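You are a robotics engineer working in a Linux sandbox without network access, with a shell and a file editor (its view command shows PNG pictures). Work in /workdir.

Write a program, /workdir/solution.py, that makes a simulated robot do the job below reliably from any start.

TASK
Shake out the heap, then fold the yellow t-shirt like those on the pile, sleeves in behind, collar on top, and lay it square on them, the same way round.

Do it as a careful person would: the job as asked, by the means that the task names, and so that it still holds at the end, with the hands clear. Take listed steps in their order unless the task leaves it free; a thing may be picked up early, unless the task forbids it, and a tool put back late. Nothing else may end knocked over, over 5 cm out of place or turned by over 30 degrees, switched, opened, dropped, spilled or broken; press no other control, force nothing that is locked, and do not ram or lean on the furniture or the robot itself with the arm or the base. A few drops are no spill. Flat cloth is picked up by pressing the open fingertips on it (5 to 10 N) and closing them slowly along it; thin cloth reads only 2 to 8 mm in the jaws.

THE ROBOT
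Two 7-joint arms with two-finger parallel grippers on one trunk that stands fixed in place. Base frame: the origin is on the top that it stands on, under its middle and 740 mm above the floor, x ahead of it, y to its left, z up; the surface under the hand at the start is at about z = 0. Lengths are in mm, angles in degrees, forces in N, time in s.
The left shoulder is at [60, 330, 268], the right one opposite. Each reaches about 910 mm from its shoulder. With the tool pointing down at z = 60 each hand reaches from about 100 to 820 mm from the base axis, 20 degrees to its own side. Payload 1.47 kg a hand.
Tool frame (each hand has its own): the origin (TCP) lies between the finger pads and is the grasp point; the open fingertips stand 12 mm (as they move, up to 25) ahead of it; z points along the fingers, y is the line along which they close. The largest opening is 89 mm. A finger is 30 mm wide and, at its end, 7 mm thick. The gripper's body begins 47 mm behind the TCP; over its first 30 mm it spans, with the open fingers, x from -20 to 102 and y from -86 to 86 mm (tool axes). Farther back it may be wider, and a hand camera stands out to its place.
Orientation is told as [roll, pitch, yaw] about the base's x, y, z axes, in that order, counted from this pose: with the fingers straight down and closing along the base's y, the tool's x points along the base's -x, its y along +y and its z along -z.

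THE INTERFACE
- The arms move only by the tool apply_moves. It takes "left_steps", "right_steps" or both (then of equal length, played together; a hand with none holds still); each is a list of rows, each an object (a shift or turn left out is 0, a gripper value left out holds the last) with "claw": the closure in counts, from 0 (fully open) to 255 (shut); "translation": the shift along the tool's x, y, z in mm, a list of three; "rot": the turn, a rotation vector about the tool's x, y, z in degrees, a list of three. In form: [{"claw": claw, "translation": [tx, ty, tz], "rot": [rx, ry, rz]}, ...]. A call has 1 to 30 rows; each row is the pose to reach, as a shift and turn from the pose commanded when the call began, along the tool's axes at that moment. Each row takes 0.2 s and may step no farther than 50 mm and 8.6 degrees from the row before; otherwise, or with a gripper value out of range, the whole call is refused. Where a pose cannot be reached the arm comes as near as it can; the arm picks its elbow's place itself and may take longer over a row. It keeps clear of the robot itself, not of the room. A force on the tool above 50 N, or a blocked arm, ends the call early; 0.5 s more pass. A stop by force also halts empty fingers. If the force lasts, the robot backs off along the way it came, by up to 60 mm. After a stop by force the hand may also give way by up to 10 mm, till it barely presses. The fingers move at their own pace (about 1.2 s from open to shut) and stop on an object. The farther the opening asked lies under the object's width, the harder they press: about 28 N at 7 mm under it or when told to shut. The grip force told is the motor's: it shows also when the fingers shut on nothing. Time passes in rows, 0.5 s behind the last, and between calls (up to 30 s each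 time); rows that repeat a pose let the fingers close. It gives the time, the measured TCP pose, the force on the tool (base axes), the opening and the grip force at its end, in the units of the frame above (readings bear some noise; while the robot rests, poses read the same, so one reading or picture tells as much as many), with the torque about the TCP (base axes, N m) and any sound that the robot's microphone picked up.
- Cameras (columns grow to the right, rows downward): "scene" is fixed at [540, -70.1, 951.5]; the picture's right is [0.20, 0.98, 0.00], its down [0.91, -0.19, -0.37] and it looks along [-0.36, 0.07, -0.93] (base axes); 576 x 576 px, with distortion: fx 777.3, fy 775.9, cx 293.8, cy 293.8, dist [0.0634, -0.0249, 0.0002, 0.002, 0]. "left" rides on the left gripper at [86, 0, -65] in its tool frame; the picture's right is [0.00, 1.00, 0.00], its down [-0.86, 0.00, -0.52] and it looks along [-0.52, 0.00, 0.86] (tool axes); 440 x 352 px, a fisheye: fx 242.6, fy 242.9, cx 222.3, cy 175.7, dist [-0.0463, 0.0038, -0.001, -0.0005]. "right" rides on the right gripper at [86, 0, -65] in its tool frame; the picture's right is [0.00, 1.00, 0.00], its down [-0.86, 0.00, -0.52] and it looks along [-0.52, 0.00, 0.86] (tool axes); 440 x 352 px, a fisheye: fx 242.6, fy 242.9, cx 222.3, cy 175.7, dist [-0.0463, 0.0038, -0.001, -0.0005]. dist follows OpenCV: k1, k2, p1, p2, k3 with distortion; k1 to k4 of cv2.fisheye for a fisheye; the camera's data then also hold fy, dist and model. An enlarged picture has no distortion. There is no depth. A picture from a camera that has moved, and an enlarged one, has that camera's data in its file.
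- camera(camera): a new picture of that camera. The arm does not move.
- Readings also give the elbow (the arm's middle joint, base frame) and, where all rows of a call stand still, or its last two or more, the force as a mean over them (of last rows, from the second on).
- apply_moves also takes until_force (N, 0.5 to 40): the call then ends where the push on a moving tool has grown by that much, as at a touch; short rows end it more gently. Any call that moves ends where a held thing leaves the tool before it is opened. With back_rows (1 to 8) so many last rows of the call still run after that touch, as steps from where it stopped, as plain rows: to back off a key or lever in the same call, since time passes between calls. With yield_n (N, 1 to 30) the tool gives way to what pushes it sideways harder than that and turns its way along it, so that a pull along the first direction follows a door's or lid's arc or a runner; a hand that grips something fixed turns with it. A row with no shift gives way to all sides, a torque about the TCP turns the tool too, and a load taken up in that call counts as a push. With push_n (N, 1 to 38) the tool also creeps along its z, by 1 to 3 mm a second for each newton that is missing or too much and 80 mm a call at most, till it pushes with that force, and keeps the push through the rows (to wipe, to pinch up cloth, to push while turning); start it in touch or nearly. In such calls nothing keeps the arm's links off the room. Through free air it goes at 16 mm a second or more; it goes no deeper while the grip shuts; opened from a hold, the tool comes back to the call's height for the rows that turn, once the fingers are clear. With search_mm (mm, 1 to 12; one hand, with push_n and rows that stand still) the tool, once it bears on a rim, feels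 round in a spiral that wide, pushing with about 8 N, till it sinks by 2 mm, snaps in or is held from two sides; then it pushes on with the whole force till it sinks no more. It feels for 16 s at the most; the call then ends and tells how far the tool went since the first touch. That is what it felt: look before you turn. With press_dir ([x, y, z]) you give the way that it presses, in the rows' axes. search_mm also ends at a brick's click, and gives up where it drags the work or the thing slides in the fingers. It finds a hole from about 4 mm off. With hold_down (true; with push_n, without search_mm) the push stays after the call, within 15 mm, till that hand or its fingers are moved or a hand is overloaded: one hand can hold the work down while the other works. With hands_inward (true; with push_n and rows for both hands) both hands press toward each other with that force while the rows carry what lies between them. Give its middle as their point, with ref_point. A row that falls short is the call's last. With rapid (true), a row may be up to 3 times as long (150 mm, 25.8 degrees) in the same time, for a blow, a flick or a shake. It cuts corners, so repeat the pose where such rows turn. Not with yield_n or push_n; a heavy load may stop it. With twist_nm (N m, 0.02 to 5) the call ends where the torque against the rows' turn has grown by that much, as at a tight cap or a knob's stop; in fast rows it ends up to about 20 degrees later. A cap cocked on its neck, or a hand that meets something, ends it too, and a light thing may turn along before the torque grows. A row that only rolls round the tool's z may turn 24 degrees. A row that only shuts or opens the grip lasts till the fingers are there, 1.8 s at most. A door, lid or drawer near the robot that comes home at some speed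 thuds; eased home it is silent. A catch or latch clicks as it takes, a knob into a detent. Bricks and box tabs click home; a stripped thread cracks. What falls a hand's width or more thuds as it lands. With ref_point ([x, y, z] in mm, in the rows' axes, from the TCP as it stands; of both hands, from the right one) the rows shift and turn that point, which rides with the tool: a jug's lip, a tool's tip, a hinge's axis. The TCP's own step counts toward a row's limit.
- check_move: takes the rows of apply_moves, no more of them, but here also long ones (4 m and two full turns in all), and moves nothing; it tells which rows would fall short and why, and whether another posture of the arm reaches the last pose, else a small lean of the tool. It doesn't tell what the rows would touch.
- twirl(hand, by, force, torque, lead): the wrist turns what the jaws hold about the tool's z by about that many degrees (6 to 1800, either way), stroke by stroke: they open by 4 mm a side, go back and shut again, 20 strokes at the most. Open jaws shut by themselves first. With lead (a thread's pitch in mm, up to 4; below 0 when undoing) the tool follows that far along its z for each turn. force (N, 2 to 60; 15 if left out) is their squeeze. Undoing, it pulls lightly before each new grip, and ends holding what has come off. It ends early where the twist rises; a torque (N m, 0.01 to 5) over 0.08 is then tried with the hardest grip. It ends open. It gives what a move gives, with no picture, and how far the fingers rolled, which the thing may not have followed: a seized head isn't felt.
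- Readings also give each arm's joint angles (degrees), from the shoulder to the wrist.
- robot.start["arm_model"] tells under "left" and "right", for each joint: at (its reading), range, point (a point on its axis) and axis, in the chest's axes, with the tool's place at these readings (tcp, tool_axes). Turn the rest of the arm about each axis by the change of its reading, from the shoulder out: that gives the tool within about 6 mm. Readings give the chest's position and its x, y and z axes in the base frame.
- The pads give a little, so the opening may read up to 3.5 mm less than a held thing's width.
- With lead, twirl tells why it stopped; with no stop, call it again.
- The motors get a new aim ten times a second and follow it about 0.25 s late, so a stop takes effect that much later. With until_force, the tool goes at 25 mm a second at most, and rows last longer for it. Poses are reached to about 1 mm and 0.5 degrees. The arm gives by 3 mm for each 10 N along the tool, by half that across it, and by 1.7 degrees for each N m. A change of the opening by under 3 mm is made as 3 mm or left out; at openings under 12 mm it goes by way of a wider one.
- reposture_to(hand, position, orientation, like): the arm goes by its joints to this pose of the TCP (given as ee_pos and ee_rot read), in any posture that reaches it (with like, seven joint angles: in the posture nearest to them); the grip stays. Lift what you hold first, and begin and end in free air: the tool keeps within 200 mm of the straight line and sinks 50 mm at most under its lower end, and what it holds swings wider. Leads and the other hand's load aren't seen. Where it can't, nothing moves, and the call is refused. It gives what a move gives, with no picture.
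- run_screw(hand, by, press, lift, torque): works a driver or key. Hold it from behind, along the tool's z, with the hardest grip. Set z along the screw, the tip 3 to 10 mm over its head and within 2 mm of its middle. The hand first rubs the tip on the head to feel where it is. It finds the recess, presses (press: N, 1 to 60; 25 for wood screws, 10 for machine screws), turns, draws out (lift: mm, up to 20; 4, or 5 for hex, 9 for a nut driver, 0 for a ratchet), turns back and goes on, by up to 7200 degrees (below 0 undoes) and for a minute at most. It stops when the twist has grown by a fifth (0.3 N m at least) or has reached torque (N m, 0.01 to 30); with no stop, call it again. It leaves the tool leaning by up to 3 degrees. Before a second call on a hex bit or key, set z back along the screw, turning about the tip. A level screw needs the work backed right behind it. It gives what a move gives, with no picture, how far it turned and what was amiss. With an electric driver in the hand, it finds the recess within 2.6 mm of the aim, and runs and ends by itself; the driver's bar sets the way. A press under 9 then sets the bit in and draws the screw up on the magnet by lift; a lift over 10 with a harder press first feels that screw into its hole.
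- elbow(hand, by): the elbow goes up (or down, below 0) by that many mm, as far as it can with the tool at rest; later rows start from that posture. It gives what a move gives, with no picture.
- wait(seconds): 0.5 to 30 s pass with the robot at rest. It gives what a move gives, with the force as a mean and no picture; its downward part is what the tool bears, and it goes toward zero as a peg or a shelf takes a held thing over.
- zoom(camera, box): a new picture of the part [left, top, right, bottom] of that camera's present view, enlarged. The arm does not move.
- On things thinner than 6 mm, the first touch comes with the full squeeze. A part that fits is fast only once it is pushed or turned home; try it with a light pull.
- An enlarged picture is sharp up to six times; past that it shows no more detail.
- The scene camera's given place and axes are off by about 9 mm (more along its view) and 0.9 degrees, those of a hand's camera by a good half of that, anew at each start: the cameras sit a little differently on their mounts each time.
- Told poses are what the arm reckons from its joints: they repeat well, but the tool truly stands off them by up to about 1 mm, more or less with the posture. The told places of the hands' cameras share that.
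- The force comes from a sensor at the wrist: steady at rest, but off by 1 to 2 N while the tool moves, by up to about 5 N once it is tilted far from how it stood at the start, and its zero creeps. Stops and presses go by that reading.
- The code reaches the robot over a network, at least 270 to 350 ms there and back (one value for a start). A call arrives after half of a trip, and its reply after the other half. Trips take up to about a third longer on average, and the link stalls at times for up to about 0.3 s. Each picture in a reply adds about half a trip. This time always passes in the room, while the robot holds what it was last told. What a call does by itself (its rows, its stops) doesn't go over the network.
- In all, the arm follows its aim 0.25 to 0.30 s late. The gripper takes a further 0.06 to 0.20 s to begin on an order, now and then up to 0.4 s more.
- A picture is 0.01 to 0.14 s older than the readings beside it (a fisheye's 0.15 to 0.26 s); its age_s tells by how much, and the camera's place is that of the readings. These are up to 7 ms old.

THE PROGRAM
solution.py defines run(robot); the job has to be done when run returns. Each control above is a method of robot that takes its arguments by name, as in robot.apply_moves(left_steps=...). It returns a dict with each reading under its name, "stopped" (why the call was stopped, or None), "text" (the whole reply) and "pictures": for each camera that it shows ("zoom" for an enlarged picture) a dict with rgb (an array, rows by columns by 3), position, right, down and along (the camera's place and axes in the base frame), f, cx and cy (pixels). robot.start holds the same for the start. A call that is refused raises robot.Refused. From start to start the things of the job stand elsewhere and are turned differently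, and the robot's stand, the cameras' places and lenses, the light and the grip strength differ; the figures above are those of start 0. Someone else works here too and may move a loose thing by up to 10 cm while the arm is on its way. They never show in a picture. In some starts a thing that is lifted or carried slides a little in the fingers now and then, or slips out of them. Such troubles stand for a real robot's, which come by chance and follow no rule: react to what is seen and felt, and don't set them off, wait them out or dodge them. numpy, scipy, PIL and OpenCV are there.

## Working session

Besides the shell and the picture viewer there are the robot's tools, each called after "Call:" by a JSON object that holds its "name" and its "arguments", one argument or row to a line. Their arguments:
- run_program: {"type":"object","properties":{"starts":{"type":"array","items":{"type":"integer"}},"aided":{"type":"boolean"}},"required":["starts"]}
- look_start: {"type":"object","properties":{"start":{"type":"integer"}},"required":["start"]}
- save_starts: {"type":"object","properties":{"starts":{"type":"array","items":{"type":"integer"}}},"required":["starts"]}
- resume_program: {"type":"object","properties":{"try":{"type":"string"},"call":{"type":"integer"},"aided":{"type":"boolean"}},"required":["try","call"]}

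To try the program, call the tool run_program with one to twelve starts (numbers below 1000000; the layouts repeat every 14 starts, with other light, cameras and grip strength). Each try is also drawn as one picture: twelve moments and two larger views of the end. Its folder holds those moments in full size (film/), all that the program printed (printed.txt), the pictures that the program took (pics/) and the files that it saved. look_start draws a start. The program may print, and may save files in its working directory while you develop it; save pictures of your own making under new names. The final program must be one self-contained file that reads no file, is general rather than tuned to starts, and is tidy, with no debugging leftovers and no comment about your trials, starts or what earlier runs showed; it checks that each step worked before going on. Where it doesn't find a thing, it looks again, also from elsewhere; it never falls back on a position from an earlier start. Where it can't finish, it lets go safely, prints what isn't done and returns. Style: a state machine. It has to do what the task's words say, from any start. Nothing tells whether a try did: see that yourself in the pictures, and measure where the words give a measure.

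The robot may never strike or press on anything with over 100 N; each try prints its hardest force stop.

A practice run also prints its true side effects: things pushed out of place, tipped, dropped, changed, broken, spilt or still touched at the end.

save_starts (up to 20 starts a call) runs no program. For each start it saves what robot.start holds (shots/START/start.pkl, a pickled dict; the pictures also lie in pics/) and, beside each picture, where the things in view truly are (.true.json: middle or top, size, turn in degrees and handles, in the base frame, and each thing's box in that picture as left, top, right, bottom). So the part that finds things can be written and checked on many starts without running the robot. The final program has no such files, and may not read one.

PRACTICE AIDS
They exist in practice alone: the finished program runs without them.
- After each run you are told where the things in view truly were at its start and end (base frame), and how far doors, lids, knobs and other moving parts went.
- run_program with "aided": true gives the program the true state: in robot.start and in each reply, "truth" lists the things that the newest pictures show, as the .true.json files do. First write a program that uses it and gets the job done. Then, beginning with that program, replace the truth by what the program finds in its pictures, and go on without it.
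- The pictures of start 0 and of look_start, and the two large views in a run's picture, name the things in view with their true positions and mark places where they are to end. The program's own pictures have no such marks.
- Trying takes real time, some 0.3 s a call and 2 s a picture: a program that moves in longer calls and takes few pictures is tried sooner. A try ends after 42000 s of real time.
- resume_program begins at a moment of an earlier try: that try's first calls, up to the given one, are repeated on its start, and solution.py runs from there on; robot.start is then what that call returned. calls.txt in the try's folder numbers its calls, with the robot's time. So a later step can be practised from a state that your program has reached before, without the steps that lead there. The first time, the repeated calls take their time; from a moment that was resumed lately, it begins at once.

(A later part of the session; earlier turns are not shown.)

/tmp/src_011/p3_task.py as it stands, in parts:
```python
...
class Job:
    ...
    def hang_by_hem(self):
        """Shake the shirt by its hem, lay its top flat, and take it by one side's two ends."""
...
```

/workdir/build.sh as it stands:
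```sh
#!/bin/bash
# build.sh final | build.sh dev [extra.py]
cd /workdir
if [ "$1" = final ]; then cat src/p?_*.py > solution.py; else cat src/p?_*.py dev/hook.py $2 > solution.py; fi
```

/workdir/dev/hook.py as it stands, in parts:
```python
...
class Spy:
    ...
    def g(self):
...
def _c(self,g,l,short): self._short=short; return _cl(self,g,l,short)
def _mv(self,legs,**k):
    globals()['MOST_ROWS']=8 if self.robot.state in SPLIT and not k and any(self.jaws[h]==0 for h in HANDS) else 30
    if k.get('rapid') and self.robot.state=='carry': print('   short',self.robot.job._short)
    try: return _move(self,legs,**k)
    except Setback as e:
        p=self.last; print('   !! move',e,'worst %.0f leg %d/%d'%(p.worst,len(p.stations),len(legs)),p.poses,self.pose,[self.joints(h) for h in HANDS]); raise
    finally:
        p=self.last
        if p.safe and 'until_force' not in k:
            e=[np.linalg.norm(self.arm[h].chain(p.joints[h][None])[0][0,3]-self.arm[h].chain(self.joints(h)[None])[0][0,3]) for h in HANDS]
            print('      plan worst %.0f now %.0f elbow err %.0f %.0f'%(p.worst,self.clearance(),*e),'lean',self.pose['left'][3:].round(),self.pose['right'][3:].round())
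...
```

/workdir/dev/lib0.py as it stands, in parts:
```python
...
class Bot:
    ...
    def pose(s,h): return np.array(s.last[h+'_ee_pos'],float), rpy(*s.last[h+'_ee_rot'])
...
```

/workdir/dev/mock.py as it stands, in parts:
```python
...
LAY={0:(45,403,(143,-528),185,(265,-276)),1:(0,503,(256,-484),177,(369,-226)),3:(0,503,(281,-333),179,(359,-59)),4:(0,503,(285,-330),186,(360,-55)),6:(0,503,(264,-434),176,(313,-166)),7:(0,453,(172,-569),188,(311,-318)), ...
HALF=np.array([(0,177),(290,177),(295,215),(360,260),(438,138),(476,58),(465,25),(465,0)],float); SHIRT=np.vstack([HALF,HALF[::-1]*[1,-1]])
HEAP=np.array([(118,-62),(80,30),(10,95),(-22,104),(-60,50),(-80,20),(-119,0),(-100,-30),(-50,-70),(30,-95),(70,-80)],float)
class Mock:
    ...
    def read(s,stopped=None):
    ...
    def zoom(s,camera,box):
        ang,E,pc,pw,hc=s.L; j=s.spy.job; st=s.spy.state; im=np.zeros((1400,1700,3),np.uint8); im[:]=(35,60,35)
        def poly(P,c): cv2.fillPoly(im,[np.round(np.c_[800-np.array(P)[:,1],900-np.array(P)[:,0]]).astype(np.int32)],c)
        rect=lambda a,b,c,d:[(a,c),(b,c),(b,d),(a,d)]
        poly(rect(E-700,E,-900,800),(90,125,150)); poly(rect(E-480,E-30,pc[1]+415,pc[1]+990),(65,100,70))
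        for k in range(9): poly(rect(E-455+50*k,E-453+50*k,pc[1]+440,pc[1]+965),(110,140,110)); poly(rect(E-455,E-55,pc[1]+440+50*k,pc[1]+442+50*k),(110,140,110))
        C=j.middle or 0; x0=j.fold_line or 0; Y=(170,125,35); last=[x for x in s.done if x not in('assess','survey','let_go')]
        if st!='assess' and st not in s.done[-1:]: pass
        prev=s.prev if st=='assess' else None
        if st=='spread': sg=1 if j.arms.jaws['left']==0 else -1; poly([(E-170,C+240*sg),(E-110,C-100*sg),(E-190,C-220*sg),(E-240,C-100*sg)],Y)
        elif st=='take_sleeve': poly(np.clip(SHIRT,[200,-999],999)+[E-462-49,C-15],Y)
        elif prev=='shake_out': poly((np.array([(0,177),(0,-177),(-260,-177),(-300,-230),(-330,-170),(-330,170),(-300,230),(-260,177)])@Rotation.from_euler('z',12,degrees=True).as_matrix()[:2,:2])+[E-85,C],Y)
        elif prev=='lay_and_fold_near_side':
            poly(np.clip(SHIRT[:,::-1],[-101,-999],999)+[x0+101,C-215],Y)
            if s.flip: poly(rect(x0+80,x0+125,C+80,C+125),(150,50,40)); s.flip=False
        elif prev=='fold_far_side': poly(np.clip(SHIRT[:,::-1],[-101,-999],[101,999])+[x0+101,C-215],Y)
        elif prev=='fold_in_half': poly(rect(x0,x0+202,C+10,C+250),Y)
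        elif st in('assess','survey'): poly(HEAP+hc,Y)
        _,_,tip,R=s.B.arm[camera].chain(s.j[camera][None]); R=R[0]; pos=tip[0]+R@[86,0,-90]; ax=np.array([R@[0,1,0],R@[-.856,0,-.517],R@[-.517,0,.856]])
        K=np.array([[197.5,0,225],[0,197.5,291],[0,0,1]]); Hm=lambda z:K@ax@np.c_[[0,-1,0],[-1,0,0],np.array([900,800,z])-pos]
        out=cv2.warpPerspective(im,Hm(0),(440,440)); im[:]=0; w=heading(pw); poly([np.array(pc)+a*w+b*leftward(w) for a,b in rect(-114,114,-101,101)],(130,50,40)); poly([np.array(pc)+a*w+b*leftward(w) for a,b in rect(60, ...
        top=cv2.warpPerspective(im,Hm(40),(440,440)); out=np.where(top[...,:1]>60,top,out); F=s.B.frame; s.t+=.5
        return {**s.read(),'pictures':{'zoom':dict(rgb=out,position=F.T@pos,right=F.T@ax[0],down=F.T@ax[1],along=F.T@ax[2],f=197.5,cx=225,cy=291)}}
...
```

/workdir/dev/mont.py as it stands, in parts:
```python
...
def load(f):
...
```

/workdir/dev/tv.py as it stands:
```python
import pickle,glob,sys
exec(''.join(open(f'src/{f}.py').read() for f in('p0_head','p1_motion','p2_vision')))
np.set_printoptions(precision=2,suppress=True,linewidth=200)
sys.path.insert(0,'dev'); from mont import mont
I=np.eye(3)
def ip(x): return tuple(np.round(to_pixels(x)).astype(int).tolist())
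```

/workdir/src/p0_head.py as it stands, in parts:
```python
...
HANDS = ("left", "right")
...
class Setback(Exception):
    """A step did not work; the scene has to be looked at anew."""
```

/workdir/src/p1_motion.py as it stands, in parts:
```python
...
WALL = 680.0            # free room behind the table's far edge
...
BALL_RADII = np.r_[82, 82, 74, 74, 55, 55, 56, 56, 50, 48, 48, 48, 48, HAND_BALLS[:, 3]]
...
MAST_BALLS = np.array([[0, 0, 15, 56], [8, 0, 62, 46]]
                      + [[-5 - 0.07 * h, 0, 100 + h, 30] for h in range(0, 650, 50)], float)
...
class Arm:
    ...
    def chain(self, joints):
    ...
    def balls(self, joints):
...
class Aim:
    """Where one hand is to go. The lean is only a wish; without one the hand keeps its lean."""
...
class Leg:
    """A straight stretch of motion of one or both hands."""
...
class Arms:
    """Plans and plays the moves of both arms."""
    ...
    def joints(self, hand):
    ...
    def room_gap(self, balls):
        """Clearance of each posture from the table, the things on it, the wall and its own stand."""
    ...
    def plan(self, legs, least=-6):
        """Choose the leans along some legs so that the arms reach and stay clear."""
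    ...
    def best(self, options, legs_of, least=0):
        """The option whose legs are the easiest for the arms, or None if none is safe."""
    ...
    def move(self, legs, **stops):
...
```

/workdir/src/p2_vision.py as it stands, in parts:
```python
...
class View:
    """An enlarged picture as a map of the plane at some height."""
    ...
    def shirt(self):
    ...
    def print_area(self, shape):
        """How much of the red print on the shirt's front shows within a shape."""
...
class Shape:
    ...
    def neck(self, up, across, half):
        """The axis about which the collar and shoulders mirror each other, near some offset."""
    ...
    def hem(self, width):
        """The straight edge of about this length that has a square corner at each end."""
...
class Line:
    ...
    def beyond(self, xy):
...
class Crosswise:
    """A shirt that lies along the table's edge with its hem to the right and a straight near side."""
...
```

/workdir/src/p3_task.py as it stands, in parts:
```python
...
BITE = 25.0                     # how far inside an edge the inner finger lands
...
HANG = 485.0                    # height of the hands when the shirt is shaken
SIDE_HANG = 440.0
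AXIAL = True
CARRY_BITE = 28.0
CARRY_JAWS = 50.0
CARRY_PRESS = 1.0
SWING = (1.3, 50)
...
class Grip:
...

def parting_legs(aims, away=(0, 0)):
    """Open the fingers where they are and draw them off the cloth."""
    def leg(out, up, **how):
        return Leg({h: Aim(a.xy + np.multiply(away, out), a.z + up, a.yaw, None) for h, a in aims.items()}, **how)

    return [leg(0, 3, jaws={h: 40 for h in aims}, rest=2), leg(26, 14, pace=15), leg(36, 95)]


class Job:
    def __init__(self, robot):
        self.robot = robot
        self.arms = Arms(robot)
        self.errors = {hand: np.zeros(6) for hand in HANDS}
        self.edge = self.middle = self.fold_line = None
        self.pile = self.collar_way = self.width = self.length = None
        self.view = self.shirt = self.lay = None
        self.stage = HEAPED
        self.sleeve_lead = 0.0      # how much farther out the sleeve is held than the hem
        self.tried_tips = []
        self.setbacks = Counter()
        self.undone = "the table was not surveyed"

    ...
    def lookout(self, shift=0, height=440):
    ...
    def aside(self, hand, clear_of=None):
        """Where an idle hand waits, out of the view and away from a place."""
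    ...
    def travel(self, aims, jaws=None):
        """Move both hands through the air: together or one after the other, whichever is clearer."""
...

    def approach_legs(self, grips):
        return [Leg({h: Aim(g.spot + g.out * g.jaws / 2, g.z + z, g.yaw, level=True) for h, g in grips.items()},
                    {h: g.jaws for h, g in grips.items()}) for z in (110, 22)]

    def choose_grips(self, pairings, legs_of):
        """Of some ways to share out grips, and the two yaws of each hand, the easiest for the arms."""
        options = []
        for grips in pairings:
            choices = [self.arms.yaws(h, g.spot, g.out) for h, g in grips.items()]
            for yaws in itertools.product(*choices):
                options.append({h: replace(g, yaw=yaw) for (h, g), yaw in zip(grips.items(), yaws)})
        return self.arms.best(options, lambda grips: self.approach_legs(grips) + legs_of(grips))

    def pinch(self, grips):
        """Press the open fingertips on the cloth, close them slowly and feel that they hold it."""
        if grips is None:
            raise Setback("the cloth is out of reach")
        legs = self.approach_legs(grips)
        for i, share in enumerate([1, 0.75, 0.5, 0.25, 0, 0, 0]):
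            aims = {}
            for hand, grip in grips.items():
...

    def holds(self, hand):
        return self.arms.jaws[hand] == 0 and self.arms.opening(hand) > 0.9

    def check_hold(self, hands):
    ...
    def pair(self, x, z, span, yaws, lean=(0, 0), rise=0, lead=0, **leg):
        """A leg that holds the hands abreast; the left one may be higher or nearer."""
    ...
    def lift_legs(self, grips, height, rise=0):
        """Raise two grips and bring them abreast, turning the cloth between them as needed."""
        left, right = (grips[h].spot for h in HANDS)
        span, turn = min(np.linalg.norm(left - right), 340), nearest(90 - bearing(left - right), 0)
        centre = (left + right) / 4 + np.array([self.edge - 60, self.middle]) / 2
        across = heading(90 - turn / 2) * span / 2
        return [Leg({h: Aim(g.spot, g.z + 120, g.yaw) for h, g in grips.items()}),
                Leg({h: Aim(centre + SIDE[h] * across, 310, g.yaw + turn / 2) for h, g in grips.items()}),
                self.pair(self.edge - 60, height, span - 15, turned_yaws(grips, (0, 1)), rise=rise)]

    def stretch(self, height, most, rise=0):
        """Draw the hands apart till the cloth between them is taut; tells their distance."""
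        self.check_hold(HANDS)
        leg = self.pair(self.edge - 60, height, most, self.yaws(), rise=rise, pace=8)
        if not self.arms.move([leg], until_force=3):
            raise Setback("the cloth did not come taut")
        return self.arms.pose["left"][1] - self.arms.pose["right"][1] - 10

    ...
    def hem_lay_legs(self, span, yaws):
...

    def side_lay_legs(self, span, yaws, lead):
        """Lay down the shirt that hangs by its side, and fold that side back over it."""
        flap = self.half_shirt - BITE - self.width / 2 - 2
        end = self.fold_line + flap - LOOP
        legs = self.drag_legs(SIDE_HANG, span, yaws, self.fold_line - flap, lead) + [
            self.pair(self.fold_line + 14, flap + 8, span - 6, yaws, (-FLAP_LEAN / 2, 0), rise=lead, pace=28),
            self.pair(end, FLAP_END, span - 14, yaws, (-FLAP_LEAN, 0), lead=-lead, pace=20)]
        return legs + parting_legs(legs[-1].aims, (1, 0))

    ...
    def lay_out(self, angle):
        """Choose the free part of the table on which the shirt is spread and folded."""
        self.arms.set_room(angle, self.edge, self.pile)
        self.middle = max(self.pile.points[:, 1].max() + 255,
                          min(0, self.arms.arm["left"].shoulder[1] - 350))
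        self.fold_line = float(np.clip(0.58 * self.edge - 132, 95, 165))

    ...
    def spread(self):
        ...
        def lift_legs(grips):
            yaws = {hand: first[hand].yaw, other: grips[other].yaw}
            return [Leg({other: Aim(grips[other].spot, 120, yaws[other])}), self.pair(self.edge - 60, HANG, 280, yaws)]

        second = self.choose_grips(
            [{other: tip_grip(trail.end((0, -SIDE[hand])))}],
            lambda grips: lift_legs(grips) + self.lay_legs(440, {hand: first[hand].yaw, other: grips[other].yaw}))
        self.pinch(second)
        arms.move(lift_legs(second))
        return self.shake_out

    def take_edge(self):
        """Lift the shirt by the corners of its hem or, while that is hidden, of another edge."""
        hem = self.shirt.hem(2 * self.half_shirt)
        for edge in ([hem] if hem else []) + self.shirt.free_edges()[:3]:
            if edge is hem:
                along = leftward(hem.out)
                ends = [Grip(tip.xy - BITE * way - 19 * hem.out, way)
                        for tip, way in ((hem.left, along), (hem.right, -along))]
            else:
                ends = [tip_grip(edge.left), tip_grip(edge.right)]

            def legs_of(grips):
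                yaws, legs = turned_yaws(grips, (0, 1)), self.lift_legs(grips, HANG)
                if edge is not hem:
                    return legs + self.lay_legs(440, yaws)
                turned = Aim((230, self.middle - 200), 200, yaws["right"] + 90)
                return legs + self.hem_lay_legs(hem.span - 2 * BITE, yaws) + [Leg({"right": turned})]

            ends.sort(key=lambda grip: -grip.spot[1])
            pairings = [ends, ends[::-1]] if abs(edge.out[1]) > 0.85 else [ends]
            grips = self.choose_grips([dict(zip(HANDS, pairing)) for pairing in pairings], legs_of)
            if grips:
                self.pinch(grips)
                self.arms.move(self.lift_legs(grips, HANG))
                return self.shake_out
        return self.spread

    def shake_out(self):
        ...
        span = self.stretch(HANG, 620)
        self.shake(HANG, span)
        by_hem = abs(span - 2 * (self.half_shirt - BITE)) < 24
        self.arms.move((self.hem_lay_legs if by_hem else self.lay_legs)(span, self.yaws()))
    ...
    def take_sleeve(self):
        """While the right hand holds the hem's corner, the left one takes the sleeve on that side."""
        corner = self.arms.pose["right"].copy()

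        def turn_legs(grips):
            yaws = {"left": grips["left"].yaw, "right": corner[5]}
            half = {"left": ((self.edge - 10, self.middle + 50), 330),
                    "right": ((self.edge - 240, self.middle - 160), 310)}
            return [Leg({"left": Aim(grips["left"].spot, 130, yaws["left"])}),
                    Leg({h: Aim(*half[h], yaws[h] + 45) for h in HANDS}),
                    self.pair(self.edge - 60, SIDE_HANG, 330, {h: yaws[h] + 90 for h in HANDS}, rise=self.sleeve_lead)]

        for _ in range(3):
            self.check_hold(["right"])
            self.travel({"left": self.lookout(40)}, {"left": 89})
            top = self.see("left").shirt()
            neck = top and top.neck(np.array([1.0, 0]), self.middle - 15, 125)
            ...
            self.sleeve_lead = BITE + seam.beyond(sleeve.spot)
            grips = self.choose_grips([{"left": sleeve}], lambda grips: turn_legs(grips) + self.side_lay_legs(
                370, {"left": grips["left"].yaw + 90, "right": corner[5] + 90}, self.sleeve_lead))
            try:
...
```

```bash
        for k in('errors','edge','middle','fold_line','collar_way','width','length','stage'): setattr(j,k,m[k])
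        j.pile=Shape(m['pile'][:,None]); j.arms.set_room(m['angle'],j.edge,j.pile); j.survey=getattr(j,d['state'])
    else: spy.job=Job(spy)
    if not real: robot.spy=spy
    try: spy.job.run()
    except Exception: _tb.print_exc(file=_sys.stdout)
E
python3 - <<'E'
p='/workdir/dev/mock.py'; s=open(p).read()
s=s.replace("(435,138),(465,75),(465,0)]","(435,138),(476,58),(465,25),(465,0)]").replace("(375,260),(435,138)","(360,260),(438,138)")
s=s.replace("s.B.set_room(s.L[0],s.L[1],np.array(s.L[2]))","w=heading(s.L[3]); s.B.set_room(s.L[0],s.L[1],Shape(np.round(to_pixels([np.array(s.L[2])+a*w+b*leftward(w) for a,b in((114,101),(114,-101),(-114,-101),(-114,101))])).astype(np.int32)[:,None]))")
s=s.replace("if until_force and i>=(9 if s.spy.state=='spread' else 3):","if until_force and abs(np.diff([(s.B.arm[h].chain(s.j[h][None])[2])[0,1] for h in HANDS]))>{'spread':440,'take_edge':308}.get(s.prev,372):")
s=s.replace("elif st=='hang_by_hem': poly(np.clip(SHIRT,[200,-999],999)+[E-445-19,C],Y)","elif st=='take_sleeve': poly(np.clip(SHIRT,[200,-999],999)+[E-462-49,C-15],Y)")
s=s.replace("elif prev=='spread':","elif prev=='shake_out':")
s=s.replace("MOST_STEPS=16","MOST_STEPS=22").replace("' '.join(l[3:9] for l in L if l.startswith('==') and 'assess' not in l)","' '.join(l[3:12] for l in L if (l.startswith('==') or 'short' in l) and 'assess' not in l)")
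open(p,'w').write(s)
E
./build.sh dev && (python3 dev/mock.py 1,3f,7,11 & python3 dev/mock.py 0,6,8,12; wait)
```

```text
0 cpu 35 sim 169 survey spread shake_out take_edge shake_out take_slee let_go take_edge let_go take_edge let_go take_edge let_go spread shake_out | Not done: the shirt is not shaken out and folded.
     {'survey': [99, -2, 11, 41, 14], 'assess': [75, 10, 20, 36, 12], 'spread': [82, 29, 22, 27, 15], 'shake_ou': [97, 34, 14, 28, 21], 'take_edg': [99, 19, 32, 19, 11], 'take_sle': [68, 99, 33, 14, 15], 'let_go': [66, 99, 19, 14, 15]}
6 cpu 13 sim 69 survey spread shake_out let_go | Not done: the shirt is not shaken out and folded.
     {'survey': [99, 99, 16, 14, 14], 'assess': [99, 70, 31, 15, 0], 'spread': [42, 44, 19, 15, 10], 'shake_ou': [99, 36, 24, 14, 29]}
8 cpu 38 sim 177 survey spread shake_out take_edge shake_out take_slee let_go take_edge let_go take_edge let_go take_edge let_go spread shake_out | Not done: the shirt is not shaken out and folded.
     {'survey': [99, 99, 23, 14, 14], 'assess': [89, 62, 20, 15, 20], 'spread': [45, 44, 16, 22, 14], 'shake_ou': [99, 42, 20, 16, 24], 'take_edg': [99, 45, 45, 11, 0], 'take_sle': [77, 99, 25, 14, 14], 'let_go': [78, 99, 20, 14, 14]}
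12 cpu 43 sim 238 survey spread shake_out take_edge shake_out take_slee lay_and_f turn_over lay_and_f turn_over lay_and_f turn_over lay_and_f turn_over lay_and_f | Not done: the shirt is not shaken out and folded.
     {'survey': [99, 99, 22, 14, 14], 'assess': [99, 26, 25, 22, 18], 'spread': [99, 44, 31, 14, 6], 'shake_ou': [99, 21, 20, 24, 14], 'take_edg': [99, 45, 45, 11, 0], 'take_sle': [3, 37, 19, 39, 11], 'lay_and_': [99, 26, 24, 26, 21], 'turn_ove': [99, 45, 45, 12, 0]}
1 cpu 10 sim 69 survey spread shake_out let_go | Not done: the shirt is not shaken out and folded.
     {'survey': [99, 99, 17, 14, 14], 'assess': [99, 70, 37, 15, 0], 'spread': [70, 44, 17, 14, 10], 'shake_ou': [99, 26, 21, 14, 29]}
3f cpu 40 sim 239 survey spread shake_out take_edge shake_out take_slee lay_and_f turn_over lay_and_f turn_over lay_and_f turn_over lay_and_f turn_over lay_and_f | Not done: the shirt is not shaken out and folded.
     {'survey': [99, 99, 25, 27, 14], 'assess': [99, 22, 25, 20, 18], 'spread': [99, 44, 31, 14, 7], 'shake_ou': [98, 21, 25, 23, 22], 'take_edg': [99, 45, 45, 11, 0], 'take_sle': [-5, 35, 25, 43, 17], 'lay_and_': [99, 27, 25, 25, 22], 'turn_ove': [99, 45, 45, 12, 0]}
7 cpu 39 sim 248 survey spread shake_out take_edge shake_out take_slee let_go take_edge shake_out take_slee let_go take_edge shake_out take_slee let_go spread shake_out | Not done: the shirt is not shaken out and folded.
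     {'survey': [99, 99, 27, 14, 14], 'assess': [95, 68, 21, 15, 19], 'spread': [10, 31, 14, 31, 14], 'shake_ou': [38, 53, 19, 15, 24], 'take_edg': [14, 31, 44, 27, 7], 'take_sle': [78, 87, 25, 14, 15], 'let_go': [79, 99, 19, 14, 15]}
11 cpu 41 sim 249 survey spread shake_out take_edge shake_out take_slee let_go take_edge shake_out take_slee let_go take_edge shake_out take_slee let_go spread shake_out | Not done: the shirt is not shaken out and folded.
     {'survey': [99, 99, 27, 14, 14], 'assess': [91, 31, 21, 15, 20], 'spread': [15, 43, 21, 23, 14], 'shake_ou': [38, 55, 23, 16, 24], 'take_edg': [14, 39, 44, 23, 7], 'take_sle': [66, 21, 29, 14, 15], 'let_go': [79, 81, 23, 14, 15]}
```

```bash
cd /workdir && python3 - <<'E'
p='dev/hook.py'; s=open(p).read()
s=s.replace("def _mv(self","""def why(A,p):
    b={h:A.arm[h].balls(p.joints[h][None]) for h in HANDS}; out=[]
    def near(x,rx,y,ry):
        D=np.linalg.norm(x[:,None]-y,axis=2)-rx[:,None]-ry; i,j=np.unravel_index(D.argmin(),D.shape); return D.min(),i,j
    out.append((*near(b['left'][0],BALL_RADII,b['right'][0],BALL_RADII),'between'))
    for h in HANDS:
        x=b[h][0]; q=p.joints[h]; a=A.arm[h]; d,i,j=near(x[4:],BALL_RADII[4:],A.mast,MAST_BALLS[:,3]); out.append((d,i+4,j,h+' mast'))
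        d,i,j=near(x[10:],BALL_RADII[10:],x[:4],BALL_RADII[:4]); out.append((d,i+10,j,h+' own'))
        if A.edge: w=x[4:,0]-BALL_RADII[4:]-(A.edge-WALL); out.append((w.min(),w.argmin()+4,0,h+' wall'))
        out.append((A.room_gap(b[h])[0]+.1,0,0,h+' room')); sl=np.minimum(q-a.limits[:,0],a.limits[:,1]-q); out.append((4*sl.min(),sl.argmin()+1,int(q[sl.argmin()]),h+' joint'))
        out.append((30-5*np.linalg.norm(a.chain(q[None])[2][0]-p.poses[h][:3]),0,0,h+' miss'))
    d,i,j,n=min(out); return '%s %.0f (%d,%d) leg %d L%s R%s'%(n,d,i,j,len(p.stations),p.poses['left'].round().astype(int).tolist(),p.poses['right'].round().astype(int).tolist())
_best=Arms.best
def _b(self,options,legs_of,least=0):
    r=_best(self,options,legs_of,least)
    if r is None:
        ps=sorted((self.plan(legs_of(o),least) for o in options),key=lambda p:(-len(p.stations),-p.worst))
        for p in ps[:2]: print('   ?? best',why(self,p))
    return r
Arms.best=_b
def _mv(self""")
s=s.replace("print('   !! move',e,'worst %.0f leg %d/%d'%(p.worst,len(p.stations),len(legs)),p.poses,self.pose,[self.joints(h) for h in HANDS])","print('   !! move',e,why(self,p),'of',len(legs),self.pose,[self.joints(h) for h in HANDS])")
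open(p,'w').write(s)
p='/workdir/dev/mock.py'; s=open(p).read()
s=s.replace("MOST_STEPS=22","MOST_STEPS=int(os.environ.get('N',20))")
s=s.replace("if until_force and abs","if until_force and abs")
open(p,'w').write(s)
E
./build.sh dev && (N=8 python3 dev/mock.py 1,3f,7 & N=8 python3 dev/mock.py 0,8; wait) >/dev/null; for i in 1 3f 7 0 8; do echo L$i; grep -E '\?\?|!!|cross|^[a-z_]+:' /tmp/mock/log$i.txt | cut -c1-230; done
```

```text
L1
   !! move a move is out of reach or too tight right wall -11 (6,0) leg 2 L[190, 200, 160, -10, 10, 78] R[190, -240, 160, -19, -13, 172] of 3 {'left': array([190. , 200.1,  65. , -10.5,  10.4,  78.3]), 'right': array([ 190. , -239
shake_out: a move is out of reach or too tight
   !! move a move is out of reach or too tight right wall -11 (6,0) leg 2 L[190, 200, 160, -10, 10, 78] R[190, -240, 160, -19, -13, 172] of 3 {'left': array([190. , 200.1,  65. , -10.5,  10.4,  78.3]), 'right': array([ 190. , -239
let_go: a move is out of reach or too tight
L3f
L7
   ?? best between -7 (22,18) leg 0 L[320, -177, 176, -32, 8, 108] R[190, -173, 140, -13, -7, 180]
   ?? best between -7 (22,18) leg 0 L[320, -177, 176, -32, 8, 252] R[190, -173, 140, -13, -7, 180]
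   ?? best between -7 (22,18) leg 0 L[320, -177, 176, -32, 8, 108] R[190, -173, 140, -13, -7, 180]
   ?? best between -7 (22,18) leg 0 L[320, -177, 176, -32, 8, 252] R[190, -173, 140, -13, -7, 180]
   ?? best between -7 (22,18) leg 0 L[320, -177, 176, -32, 8, 108] R[190, -173, 140, -13, -7, 180]
   ?? best between -7 (22,18) leg 0 L[320, -177, 176, -32, 8, 252] R[190, -173, 140, -13, -7, 180]
take_sleeve: the sleeve cannot be pinched
L0
   ?? best between -9 (20,14) leg 0 L[259, -267, 242, -24, -24, 126] R[190, -312, 140, -16, 0, 180]
   ?? best between -11 (18,13) leg 0 L[246, -225, 299, -24, -24, 64] R[190, -312, 140, -16, 0, 180]
   ?? best between -9 (20,14) leg 0 L[259, -267, 242, -24, -24, 126] R[190, -312, 140, -16, 0, 180]
   ?? best between -11 (18,13) leg 0 L[246, -225, 299, -24, -24, 64] R[190, -312, 140, -16, 0, 180]
   ?? best between -9 (20,14) leg 0 L[259, -267, 242, -24, -24, 126] R[190, -312, 140, -16, 0, 180]
   ?? best between -11 (18,13) leg 0 L[246, -225, 299, -24, -24, 64] R[190, -312, 140, -16, 0, 180]
take_sleeve: the sleeve cannot be pinched
L8
   ?? best between -10 (20,1) leg 0 L[164, -311, 110, -7, -39, 79] R[424, -638, 330, 0, 0, 180]
   ?? best between -10 (21,1) leg 0 L[164, -311, 110, -7, -39, 259] R[424, -638, 330, 0, 0, 180]
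   ?? best right own -1 (21,1) leg 0 L[424, 350, 330, 0, 0, 180] R[164, -311, 110, -10, -55, 259]
   ?? best right own -1 (20,1) leg 0 L[424, 350, 330, 0, 0, 180] R[164, -311, 110, -10, -55, 79]
   ?? best between -8 (22,18) leg 0 L[319, -177, 176, -32, 8, 108] R[190, -173, 140, -13, -6, 180]
   ?? best between -8 (22,18) leg 0 L[319, -177, 176, -32, 8, 252] R[190, -173, 140, -13, -6, 180]
   ?? best between -8 (22,18) leg 0 L[319, -177, 176, -32, 8, 108] R[190, -173, 140, -13, -6, 180]
   ?? best between -8 (22,18) leg 0 L[319, -177, 176, -32, 8, 252] R[190, -173, 140, -13, -6, 180]
   ?? best between -8 (22,18) leg 0 L[319, -177, 176, -32, 8, 108] R[190, -173, 140, -13, -6, 180]
   ?? best between -8 (22,18) leg 0 L[319, -177, 176, -32, 8, 252] R[190, -173, 140, -13, -6, 180]
take_sleeve: the sleeve cannot be pinched
```

```bash
cd /workdir && python3 - <<'E'
p='src/p3_task.py'; s=open(p).read()
def rep(a,b):
    global s
    assert s.count(a)==1,a
    s=s.replace(a,b)
rep('''    def leg(out, up, **how):
        return Leg({h: Aim(a.xy + np.multiply(away, out), a.z + up, a.yaw, None) for h, a in aims.items()}, **how)

    return [leg(0, 3, jaws={h: 40 for h in aims}, rest=2), leg(26, 14, pace=15), leg(36, 95)]''',
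'''    def leg(out, up, lean, **how):
        return Leg({h: Aim(a.xy + np.multiply(away, out), a.z + up, a.yaw, lean) for h, a in aims.items()}, **how)

    return [leg(0, 3, None, jaws={h: 40 for h in aims}, rest=2), leg(26, 16, None, pace=15), leg(36, 95, (0, 0))]''')
rep('''                turned = Aim((230, self.middle - 200), 200, yaws["right"] + 90)
                return legs + self.hem_lay_legs(hem.span - 2 * BITE, yaws) + [Leg({"right": turned})]
''','''                return legs + self.hem_lay_legs(hem.span - 2 * BITE, yaws) + [self.making_way(yaws["right"])]
''')
rep('''    def side_lay_legs(self''','''    def making_way(self, yaw):
        """The right hand, which holds the hem's corner, turns and leaves room for the left one."""
        return Leg({"right": Aim((215, self.middle - 225), 150, yaw + 90)})

    def side_lay_legs(self''')
rep('''        corner = self.arms.pose["right"].copy()

        def turn_legs(grips):
            yaws = {"left": grips["left"].yaw, "right": corner[5]}
            half = {"left": ((self.edge - 10, self.middle + 50), 330),
                    "right": ((self.edge - 240, self.middle - 160), 310)}
            return [Leg({"left": Aim(grips["left"].spot, 130, yaws["left"])}),
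                    Leg({h: Aim(*half[h], yaws[h] + 45) for h in HANDS}),
                    self.pair(self.edge - 60, SIDE_HANG, 330, {h: yaws[h] + 90 for h in HANDS}, rise=self.sleeve_lead)]

        for _ in range(3):
            self.check_hold(["right"])
            self.travel({"left": self.lookout(40)}, {"left": 89})
''','''        aside = self.making_way(self.yaws()["right"])

        def yaws_of(grips):
            return {"left": grips["left"].yaw + 90, "right": aside.aims["right"].yaw}

        def turn_legs(grips):
            yaws = yaws_of(grips)
            return [Leg({"left": Aim(grips["left"].spot, 130, yaws["left"] - 90)}),
                    Leg({"left": Aim((self.edge - 30, self.middle + 30), 330, yaws["left"] - 45),
                         "right": Aim((max(self.edge - 230, 240), self.middle - 190), 310, yaws["right"])}),
                    self.pair(self.edge - 60, SIDE_HANG, 330, yaws, rise=self.sleeve_lead)]

        self.arms.move([aside])
        for _ in range(3):
            self.check_hold(["right"])
            self.travel({"left": self.lookout(40)}, {"left": 89})
''')
rep('''lambda grips: turn_legs(grips) + self.side_lay_legs(
                370, {"left": grips["left"].yaw + 90, "right": corner[5] + 90}, self.sleeve_lead))''','''lambda grips: turn_legs(grips)
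                                      + self.side_lay_legs(370, yaws_of(grips), self.sleeve_lead))''')
open(p,'w').write(s)
E
cat > dev/m.sh <<'E'
#!/bin/bash
# dev/m.sh A B : two lists of layouts in parallel
cd /workdir; (python3 dev/mock.py $1 $3 $4 >/tmp/ma & python3 dev/mock.py $2 $3 $4 >/tmp/mb; wait); cat /tmp/ma /tmp/mb | grep -v '^  '
for i in $(echo $1,$2 | tr , ' '); do echo L$i; grep -E '\?\?|!!|Error|^[a-z_]+:' /tmp/mock/log$i.txt | cut -c1-150 | awk '!s[$0]++' | head -${H:-6}; done
E
chmod +x dev/m.sh; ./build.sh dev; N=16 dev/m.sh 1,3,7 0,8; grep cross /tmp/mock/log3.txt
```

```text
1 cpu 35 sim 123 survey spread shake_out take_edge shake_out take_slee let_go take_edge let_go take_edge let_go | Not done: the shirt is not shaken out and folded.
3 cpu 32 sim 190 survey spread shake_out take_edge shake_out take_slee lay_and_f turn_over lay_and_f turn_over lay_and_f | Not done: the shirt is not shaken out and folded.
7 cpu 21 sim 185 survey spread shake_out take_edge shake_out take_slee let_go take_edge shake_out take_slee let_go take_edge | Not done: the shirt is not shaken out and folded.
0 cpu 31 sim 127 survey spread shake_out take_edge shake_out take_slee let_go take_edge let_go take_edge let_go | Not done: the shirt is not shaken out and folded.
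8 cpu 35 sim 130 survey spread shake_out take_edge shake_out take_slee let_go take_edge let_go take_edge let_go | Not done: the shirt is not shaken out and folded.
L1
   !! move a move is out of reach or too tight between -8 (12,18) leg 6 L[367, -226, 0, 0, -28, 90] R[215, -245, 150, -15, -16, 270] of 9 {'left': arr
   !! move a move is out of reach or too tight between -10 (12,18) leg 6 L[367, -226, 0, 0, -24, 90] R[215, -245, 150, -15, -16, 270] of 9 {'left': ar
take_sleeve: the sleeve cannot be pinched
   !! move a move is out of reach or too tight between -12 (13,11) leg 6 L[289, -233, 0, 0, 0, 258] R[450, -270, 0, 0, 0, 248] of 9 {'left': array([29
take_edge: a move is out of reach or too tight
L3
L7
   ?? best between -0 (21,20) leg 2 L[318, -226, 130, -8, -32, 270] R[215, -245, 150, -15, -8, 270]
   ?? best between -0 (20,20) leg 2 L[318, -226, 130, -8, -32, 90] R[215, -245, 150, -15, -8, 270]
take_sleeve: the sleeve cannot be pinched
   ?? best left joint -75 (7,193) leg 4 L[394, 145, 480, 8, -32, 360] R[394, -185, 440, 0, 0, 262]
   ?? best between -0 (16,16) leg 2 L[318, -226, 130, -16, -24, 90] R[215, -245, 150, -15, -8, 262]
   ?? best left joint -74 (7,193) leg 4 L[394, 145, 480, 8, -32, 360] R[394, -185, 440, 0, 0, 262]
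L0
   ?? best between -9 (17,18) leg 0 L[288, -365, 110, 0, -20, -90] R[215, -384, 150, -8, 0, 270]
   ?? best between -18 (19,16) leg 0 L[288, -365, 110, 0, -20, 90] R[215, -384, 150, -8, 0, 270]
take_sleeve: the sleeve cannot be pinched
   !! move a move is out of reach or too tight between -10 (13,11) leg 6 L[185, -285, 0, -1, -4, 78] R[346, -321, 0, 0, 0, 249] of 9 {'left': array([ 
take_edge: a move is out of reach or too tight
L8
   ?? best between -10 (20,1) leg 0 L[164, -311, 110, -7, -39, 79] R[424, -638, 330, 0, 0, 180]
   ?? best between -10 (21,1) leg 0 L[164, -311, 110, -7, -39, 259] R[424, -638, 330, 0, 0, 180]
   ?? best right own -1 (21,1) leg 0 L[424, 350, 330, 0, 0, 180] R[164, -311, 110, -10, -55, 259]
   ?? best right own -1 (20,1) leg 0 L[424, 350, 330, 0, 0, 180] R[164, -311, 110, -10, -55, 79]
   ?? best between -1 (21,20) leg 2 L[316, -227, 130, -8, -32, 270] R[215, -245, 150, -15, -8, 270]
   ?? best between -1 (20,20) leg 2 L[316, -227, 130, -8, -32, 90] R[215, -245, 150, -15, -8, 270]
   cross w 275 len 471 skew 0.3 rough 1/0/1 near 162 ang 0.3 collar inf
   cross w 275 len 471 skew 0.3 rough 1/0/1 near 162 ang 0.3 collar inf
   cross w 274 len 471 skew 0.0 rough 0/0/0 near 162 ang -0.0 collar inf
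```

```bash
cd /workdir && python3 - <<'E'
exec(open('dev/tv.py').read())
R='runs/011_start'
for f in [R+'104/v06',R+'108/v06',R+'110/v06',R+'111/v06',R+'99/v08',R+'103/v12',R+'104/v07',R+'108/v07',R+'110/v07']:
    d=pickle.load(open(f+'_assess.pkl','rb')); v=View(d['pic'],d['frame'],4); s=v.shirt(); l=Crosswise(s,202); n=s.neck(l.axis,l.near.level-101,75)
    print(f[-7:],'w %.0f len %.0f skew %.1f rough %.0f/%.0f/%.0f near %.0f collar %.0f misfit %.2f true %.0f print %d'%(l.width,l.length,l.skew,l.near.rough,l.far.rough,l.hem.rough,-l.near.level,l.collar,n.misfit,-l.near.beyond((d['frame']@d['truth']['yellow t-shirt']['neck'])[:2]),v.print_area(s)))
for f in sorted(glob.glob(R+'*/v*hang_by_hem.pkl')):
    d=pickle.load(open(f,'rb')); v=View(d['pic'],d['frame'],4); s=v.shirt(); n=s.neck(np.array([1.,0]),d['mem']['middle']-15,125)
    print(f[-24:],n,d['truth']['yellow t-shirt']['neck'],d['edge'].__round__(),round(d['mem']['middle']),v.print_area(s))
E
```

```text
104/v06 w 268 len 448 skew 4.4 rough 5/2/5 near 144 collar 87 misfit -0.51 true 89 print 0
108/v06 w 281 len 436 skew 5.7 rough 3/0/10 near 141 collar 96 misfit -0.49 true 100 print 0
110/v06 w 257 len 472 skew 10.0 rough 5/1/9 near 140 collar inf misfit 0.31 true 32 print 0
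111/v06 w 278 len 436 skew 5.4 rough 2/1/7 near 150 collar 117 misfit -0.39 true 117 print 0
t99/v08 w 264 len 434 skew 6.8 rough 3/3/6 near 146 collar 97 misfit -0.45 true 97 print 0
103/v12 w 246 len 456 skew 10.1 rough 3/12/9 near 140 collar inf misfit 0.26 true 34 print 0
104/v07 w 203 len 452 skew 4.2 rough 5/4/5 near 144 collar 87 misfit -0.22 true 89 print 0
108/v07 w 205 len 440 skew 7.6 rough 3/2/8 near 142 collar 98 misfit -0.63 true 101 print 0
110/v07 w 221 len 476 skew 8.4 rough 4/5/9 near 141 collar inf misfit 0.53 true 33 print 0
t101/v05_hang_by_hem.pkl Neck(xy=array([462.01,   2.  ]), up=array([ 1.  , -0.01]), misfit=np.float64(-0.8958256264063447)) [465.0, 5.0, 2.0] 503 26 1532.25
t103/v05_hang_by_hem.pkl Neck(xy=array([468.  , -20.15]), up=array([ 1., -0.]), misfit=np.float64(-1.1511085127964105)) [470.0, -15.0, 2.0] 504 -1 1629.0
t103/v11_hang_by_hem.pkl Neck(xy=array([513.04, -14.15]), up=array([1.  , 0.03]), misfit=np.float64(1.0590053660832779)) [495.0, -77.0, 2.0] 504 -1 1586.25
t104/v05_hang_by_hem.pkl Neck(xy=array([474.  , -24.25]), up=array([ 1., -0.]), misfit=np.float64(-0.9391357379383053)) [477.0, -21.0, 2.0] 503 0 1586.25
t105/v07_hang_by_hem.pkl Neck(xy=array([411.05, -15.81]), up=array([ 1.  , -0.04]), misfit=np.float64(-0.9174825503395897)) [412.0, -12.0, 2.0] 453 -1 0.0
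t107/v05_hang_by_hem.pkl Neck(xy=array([451.51, -24.64]), up=array([ 1.  , -0.01]), misfit=np.float64(-0.44409291741216195)) [450.0, -18.0, 2.0] 504 -1 1602.0
t108/v05_hang_by_hem.pkl Neck(xy=array([472.56,   5.  ]), up=array([1.  , 0.03]), misfit=np.float64(-0.9573784891864636)) [474.0, 12.0, 2.0] 504 18 1665.0
t109/v05_hang_by_hem.pkl Neck(xy=array([418.52,  -6.59]), up=array([1.  , 0.01]), misfit=np.float64(-1.149472997535269)) [419.0, -4.0, 2.0] 454 -1 1685.25
t110/v05_hang_by_hem.pkl Neck(xy=array([502.94, -59.35]), up=array([ 0.99, -0.16]), misfit=np.float64(0.6779038398775368)) [501.0, -54.0, 2.0] 506 17 1712.25
t111/v05_hang_by_hem.pkl Neck(xy=array([469.52, -12.54]), up=array([1.  , 0.02]), misfit=np.float64(-0.6736312736675024)) [471.0, -10.0, 2.0] 505 -1 1602.0
rt99/v07_hang_by_hem.pkl Neck(xy=array([465.06, -30.48]), up=array([ 1.  , -0.04]), misfit=np.float64(-1.0888763361678577)) [466.0, -26.0, 2.0] 504 0 1599.75
```

```bash
cd /workdir && for s in 104 108 111 99 109 103; do grep -A3 -m1 '== lay_and' runs/011_start$s/printed.txt | sed -n 2p | cut -c1-170; done; echo; for s in 104 108 111 99 109 103; do awk '/== spread/{f=1} f&&/push|touch|force/{print; exit}' runs/011_start$s/printed.txt | cut -c1-130; done; grep -A14 -m1 '== hang_by' runs/011_start104/printed.txt | cut -c1-150
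```

```text
   #41 t=134.2 [1519] apply l [443, 200, 504] F[0, -2, 0] o3.0 r [445, -195, 466] F[0, 2, 0] o3.0 stopped in row 5 (right hand): the force on the tool changed by as much 
   #41 t=126.2 [1304] apply l [441, 216, 505] F[0, -3, -1] o3.2 r [446, -168, 465] F[0, 2, 0] o3.5 stopped in row 5 (right hand): the force on the tool changed by as much
   #41 t=138.7 [1559] apply l [444, 197, 505] F[0, -3, -1] o3.1 r [447, -192, 464] F[0, 2, 0] o2.7 stopped in row 5 (right hand): the force on the tool changed by as much
   #59 t=192.7 [2276] apply l [442, 197, 506] F[0, -2, -1] o3.2 r [444, -190, 465] F[0, 2, 0] o2.9 stopped in row 5 (right hand): the force on the tool changed by as much
   #41 t=131.4 [1327] apply l [393, 209, 505] F[0, -3, -1] o2.1 r [397, -206, 466] F[0, 3, 0] o2.9 stopped in row 7 (left hand): the force on the tool changed by as much 
   #86 t=302.4 [3147] apply l [441, 213, 504] F[0, -1, -1] o3.6 r [446, -204, 465] F[0, 1, 0] o2.8 stopped in row 7 (right hand): the force on the tool changed by as much

   #26 t=82.8 [979] apply l [442, 188, 505] F[0, -4, 0] o4.4 r [444, -183, 505] F[0, 3, 0] o6.3 stopped in row 6 (left hand): the 
   #26 t=73.7 [659] apply l [442, 206, 506] F[0, -3, 0] o4.3 r [446, -156, 505] F[0, 3, 0] o5.1 stopped in row 6 (left hand): the 
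   #26 t=86.3 [982] apply l [444, 191, 504] F[0, -3, 0] o4.4 r [445, -185, 506] F[0, 3, 0] o5.1 stopped in row 7 (left hand): the 
   #28 t=81.4 [771] apply l [442, 177, 506] F[0, -4, 0] o4.5 r [445, -171, 505] F[0, 4, 0] o4.8 stopped in row 5 (left hand): the 
   #26 t=78.1 [652] apply l [392, 181, 505] F[0, -3, -1] o4.8 r [395, -176, 505] F[0, 3, 0] o5.1 stopped in row 5 (left hand): the
   #27 t=80.6 [750] apply l [442, 191, 505] F[0, -3, 0] o4.4 r [445, -183, 506] F[0, 3, -1] o6.4 stopped in row 6 (left hand): the
== hang_by_hem
   #32 t=104.3 [1207] apply l [380, 232, 27] F[0, 2, 6] o3.7 r [480, -60, 26] F[0, -1, 6] o3.3 
   #33 t=107.8 [1250] apply l [443, 156, 515] F[0, 0, 0] o3.0 r [445, -151, 515] F[0, 0, 0] o3.0 
   #34 t=110.7 [1279] apply l [443, 156, 515] F[0, 0, 0] o3.0 r [445, -151, 515] F[0, 0, 0] o3.0 
   #35 t=116.5 [1338] apply l [170, 155, 155] F[0, 0, 0] o3.0 r [178, -153, 158] F[0, 0, 0] o3.0 
   #36 t=118.7 [1361] apply l [170, 154, 275] F[0, 0, 0] o34.8 r [178, -153, 158] F[0, 0, 0] o3.0 
   #37 t=120.9 [1381] apply l [288, 42, 467] F[0, 0, 0] o88.8 r [178, -153, 158] F[0, 0, 0] o3.0 
   #38 pic v05_hang_by_hem ([[239, 136, 10], [185, -154, 146], [386, -236, 27], [387, 196, 21]], [477.0, -21.0, 2.0], 0.71, 147.0)
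   #39 t=127.4 [1444] apply l [417, -187, 28] F[-1, 1, 7] o3.0 r [178, -153, 158] F[0, 0, 0] o3.0 
   #40 t=131.8 [1495] apply l [443, 174, 505] F[-1, 0, 0] o3.0 r [445, -169, 465] F[0, 0, 0] o3.0 
== lay_and_fold_near_side
   #41 t=134.2 [1519] apply l [443, 200, 504] F[0, -2, 0] o3.0 r [445, -195, 466] F[0, 2, 0] o3.0 stopped in row 5 (right hand): the force on the tool
   #42 t=136.9 [1548] apply l [443, 196, 506] F[0, -1, 0] o3.0 r [445, -192, 464] F[0, 2, 0] o3.0 
   #43 t=144.6 [1645] apply l [238, 196, 38] F[-1, -2, 1] o3.0 r [202, -193, 35] F[0, 1, 0] o3.0 
   #44 t=146.9 [1669] apply l [254, 196, 158] F[0, 0, 0] o34.0 r [217, -193, 156] F[0, 0, 0] o34.0 
```

```bash
cd /workdir && python3 - <<'E'
p='src/p3_task.py'; s=open(p).read()
def rep(a,b):
    global s
    assert s.count(a)==1,a
    s=s.replace(a,b)
a=s.index("    def approach_legs"); b=s.index("    def holds(")
s=s[:a]+'''    def choose_grips(self, pairings, legs_of):
        """Of some ways to share out grips, and the two yaws of each hand, the easiest for the arms."""
        options = []
        for grips in pairings:
            choices = [self.arms.yaws(h, g.spot, g.out) for h, g in grips.items()]
            for yaws in itertools.product(*choices):
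                options.append({h: replace(g, yaw=yaw) for (h, g), yaw in zip(grips.items(), yaws)})
        return self.arms.best(options, lambda grips: pinch_legs(grips) + legs_of(grips))

    def pinch(self, grips):
        if grips is None:
            raise Setback("the cloth is out of reach")
        self.arms.move(pinch_legs(grips))
        self.check_hold(grips)

'''+s[b:]
rep('''def parting_legs(''','''def pinch_legs(grips):
    """Press the open fingertips on the cloth and close them slowly along it."""
    legs = [Leg({h: Aim(g.spot + g.out * g.jaws / 2, g.z + z, g.yaw, level=True) for h, g in grips.items()},
                {h: g.jaws for h, g in grips.items()}) for z in (110, 22)]
    for i, share in enumerate([1, 0.75, 0.5, 0.25, 0, 0, 0]):
        aims = {}
        for hand, grip in grips.items():
            opening = share * grip.jaws
            drawn_back = np.interp(opening, [0, 8, 19, 33, 47, 61], [0.6, 0, -0.3, 0.1, 1.3, 3.9])
            xy = grip.spot + grip.out * (opening / 2 + 0.6 * (i == 5))
            aims[hand] = Aim(xy, grip.z - drawn_back, grip.yaw, None)
        legs.append(Leg(aims, {h: share * g.jaws for h, g in grips.items()}, pace=8, rest=int(i == 0)))
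    return legs


def parting_legs(''')
rep("Aim((215, self.middle - 225), 150, yaw + 90)","Aim((215, self.middle - 295), 150, yaw + 90)")
rep("min(0, self.arms.arm[\"left\"].shoulder[1] - 350))","min(0, 1.2 * (self.arms.arm[\"left\"].shoulder[1] - 330)))")
rep('''tells their distance."""''','''tells its length at ease."""''')
rep('''self.arms.pose["right"][1] - 10''','''self.arms.pose["right"][1] - STRETCH''')
rep("AXIAL = True\n","AXIAL = True\nSTRETCH = 25.0                  # how much the cloth gives when it is drawn taut\nSIDE_SLACK = 12.0\n")
rep("flap + 8, span - 6, yaws","flap + 8, span - SIDE_SLACK / 2, yaws"); rep("FLAP_END, span - 14, yaws","FLAP_END, span - SIDE_SLACK, yaws")
rep("        self.tried_tips = []\n","        self.by_hem = False         # whether the hands are known to hold the hem\n        self.tried_tips = []\n")
rep('''        arms.move(lift_legs(second))
''','''        arms.move(lift_legs(second))
        self.by_hem = False
''')
rep('''                self.arms.move(self.lift_legs(grips, HANG))
''','''                self.arms.move(self.lift_legs(grips, HANG))
                self.by_hem = edge is hem
''')
rep("by_hem = abs(span - 2 * (self.half_shirt - BITE)) < 24","by_hem = self.by_hem or abs(span - 2 * (self.half_shirt - BITE)) < 12")
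s=s.replace("side_lay_legs(370,","side_lay_legs(360,")
rep("min(np.linalg.norm(left - right), 340)","min(np.linalg.norm(left - right), 320)")
open(p,'w').write(s)
p='/workdir/dev/mock.py'; s=open(p).read()
s=s.replace("(438,138),(476,58),(465,25)","(438,138),(462,78),(478,58),(458,25)").replace(",(465,0)]",",(458,0)]").replace("{'spread':440,'take_edge':308}.get(s.prev,372)","{'spread':450,'take_edge':325}.get(s.prev,380)").replace("[x0+101,C-215]","[x0+101,C-200]")
open(p,'w').write(s)
E
./build.sh dev; N=17 dev/m.sh 1,3,7,11 0,8,6,12; grep cross /tmp/mock/log3.txt
```

```text
1 cpu 34 sim 202 survey spread shake_out take_edge shake_out take_slee lay_and_f fold_far_ fold_in_h carry short 20 inspect | The shirt lies folded on the pile.
3 cpu 33 sim 202 survey spread shake_out take_edge shake_out take_slee lay_and_f fold_far_ fold_in_h carry short 20 inspect | The shirt lies folded on the pile.
7 cpu 60 sim 213 survey spread shake_out take_edge shake_out take_slee lay_and_f fold_far_ fold_in_h carry short 80 inspect | The shirt lies folded on the pile.
11 cpu 22 sim 203 survey spread shake_out take_edge shake_out take_slee lay_and_f fold_far_ fold_in_h carry short 20 inspect | The shirt lies folded on the pile.
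0 cpu 32 sim 207 survey spread shake_out take_edge shake_out take_slee lay_and_f fold_far_ fold_in_h carry let_go | Not done: the folded shirt is not on the pile.
8 cpu 36 sim 189 survey spread shake_out take_edge shake_out take_slee lay_and_f fold_far_ fold_in_h let_go take_edge spread | Not done: the shirt is not shaken out and folded.
6 cpu 34 sim 191 survey spread shake_out take_edge shake_out take_slee lay_and_f fold_far_ fold_in_h carry short 20 inspect | The shirt lies folded on the pile.
12 cpu 32 sim 202 survey spread shake_out take_edge shake_out take_slee lay_and_f fold_far_ fold_in_h carry short 20 inspect | The shirt lies folded on the pile.
L1
L3
L7
   ?? best between -26 (12,2) leg 18 L[75, -509, 118, -31, -37, 98] R[95, -653, 118, 8, 24, 98]
   ?? best between -13 (16,3) leg 17 L[63, -511, 258, -32, -45, 98] R[84, -655, 258, -16, 0, 278]
   ?? best between -14 (12,2) leg 18 L[90, -507, 118, -30, -36, 98] R[110, -651, 118, 8, 24, 98]
   ?? best between -6 (16,3) leg 17 L[78, -508, 258, -31, -44, 98] R[98, -653, 258, -16, -8, 278]
   ?? best between -3 (12,2) leg 18 L[105, -505, 118, -30, -36, 98] R[125, -649, 118, -24, 8, 278]
   ?? best between -5 (12,2) leg 18 L[105, -505, 118, -30, -36, 98] R[125, -649, 118, 8, 24, 98]
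L11
L0
   ?? best left own -21 (22,2) leg 0 L[325, 135, 286, -6, 26, 180] R[354, -458, 286, 0, 0, 180]
   ?? best left own -26 (22,2) leg 0 L[333, 146, 294, -20, 19, 180] R[357, -471, 294, 0, 0, 210]
carry: the cloth is out of reach
L8
   ?? best between -6 (21,1) leg 0 L[165, -309, 110, -9, -39, 258] R[424, -637, 330, 0, 0, 180]
   ?? best between -6 (20,1) leg 0 L[165, -309, 110, -9, -39, 78] R[424, -637, 330, 0, 0, 180]
   ?? best right mast -2 (6,8) leg 14 L[305, 248, 50, -24, -22, 180] R[158, 248, 50, -16, -6, 180]
   ?? best between -16 (1,18) leg 14 L[305, 248, 50, -8, -22, 180] R[158, 248, 50, -8, 2, 360]
fold_in_half: the cloth is out of reach
   ?? best right own -1 (21,0) leg 1 L[374, -360, 22, -7, -19, 69] R[165, -309, 22, -10, -47, 258]
L6
L12
   cross w 275 len 473 skew 0.4 rough 1/0/1 near 162 ang 0.4 collar 103
   cross w 198 len 472 skew 0.4 rough 1/0/1 near 162 ang 0.4 collar 103
```

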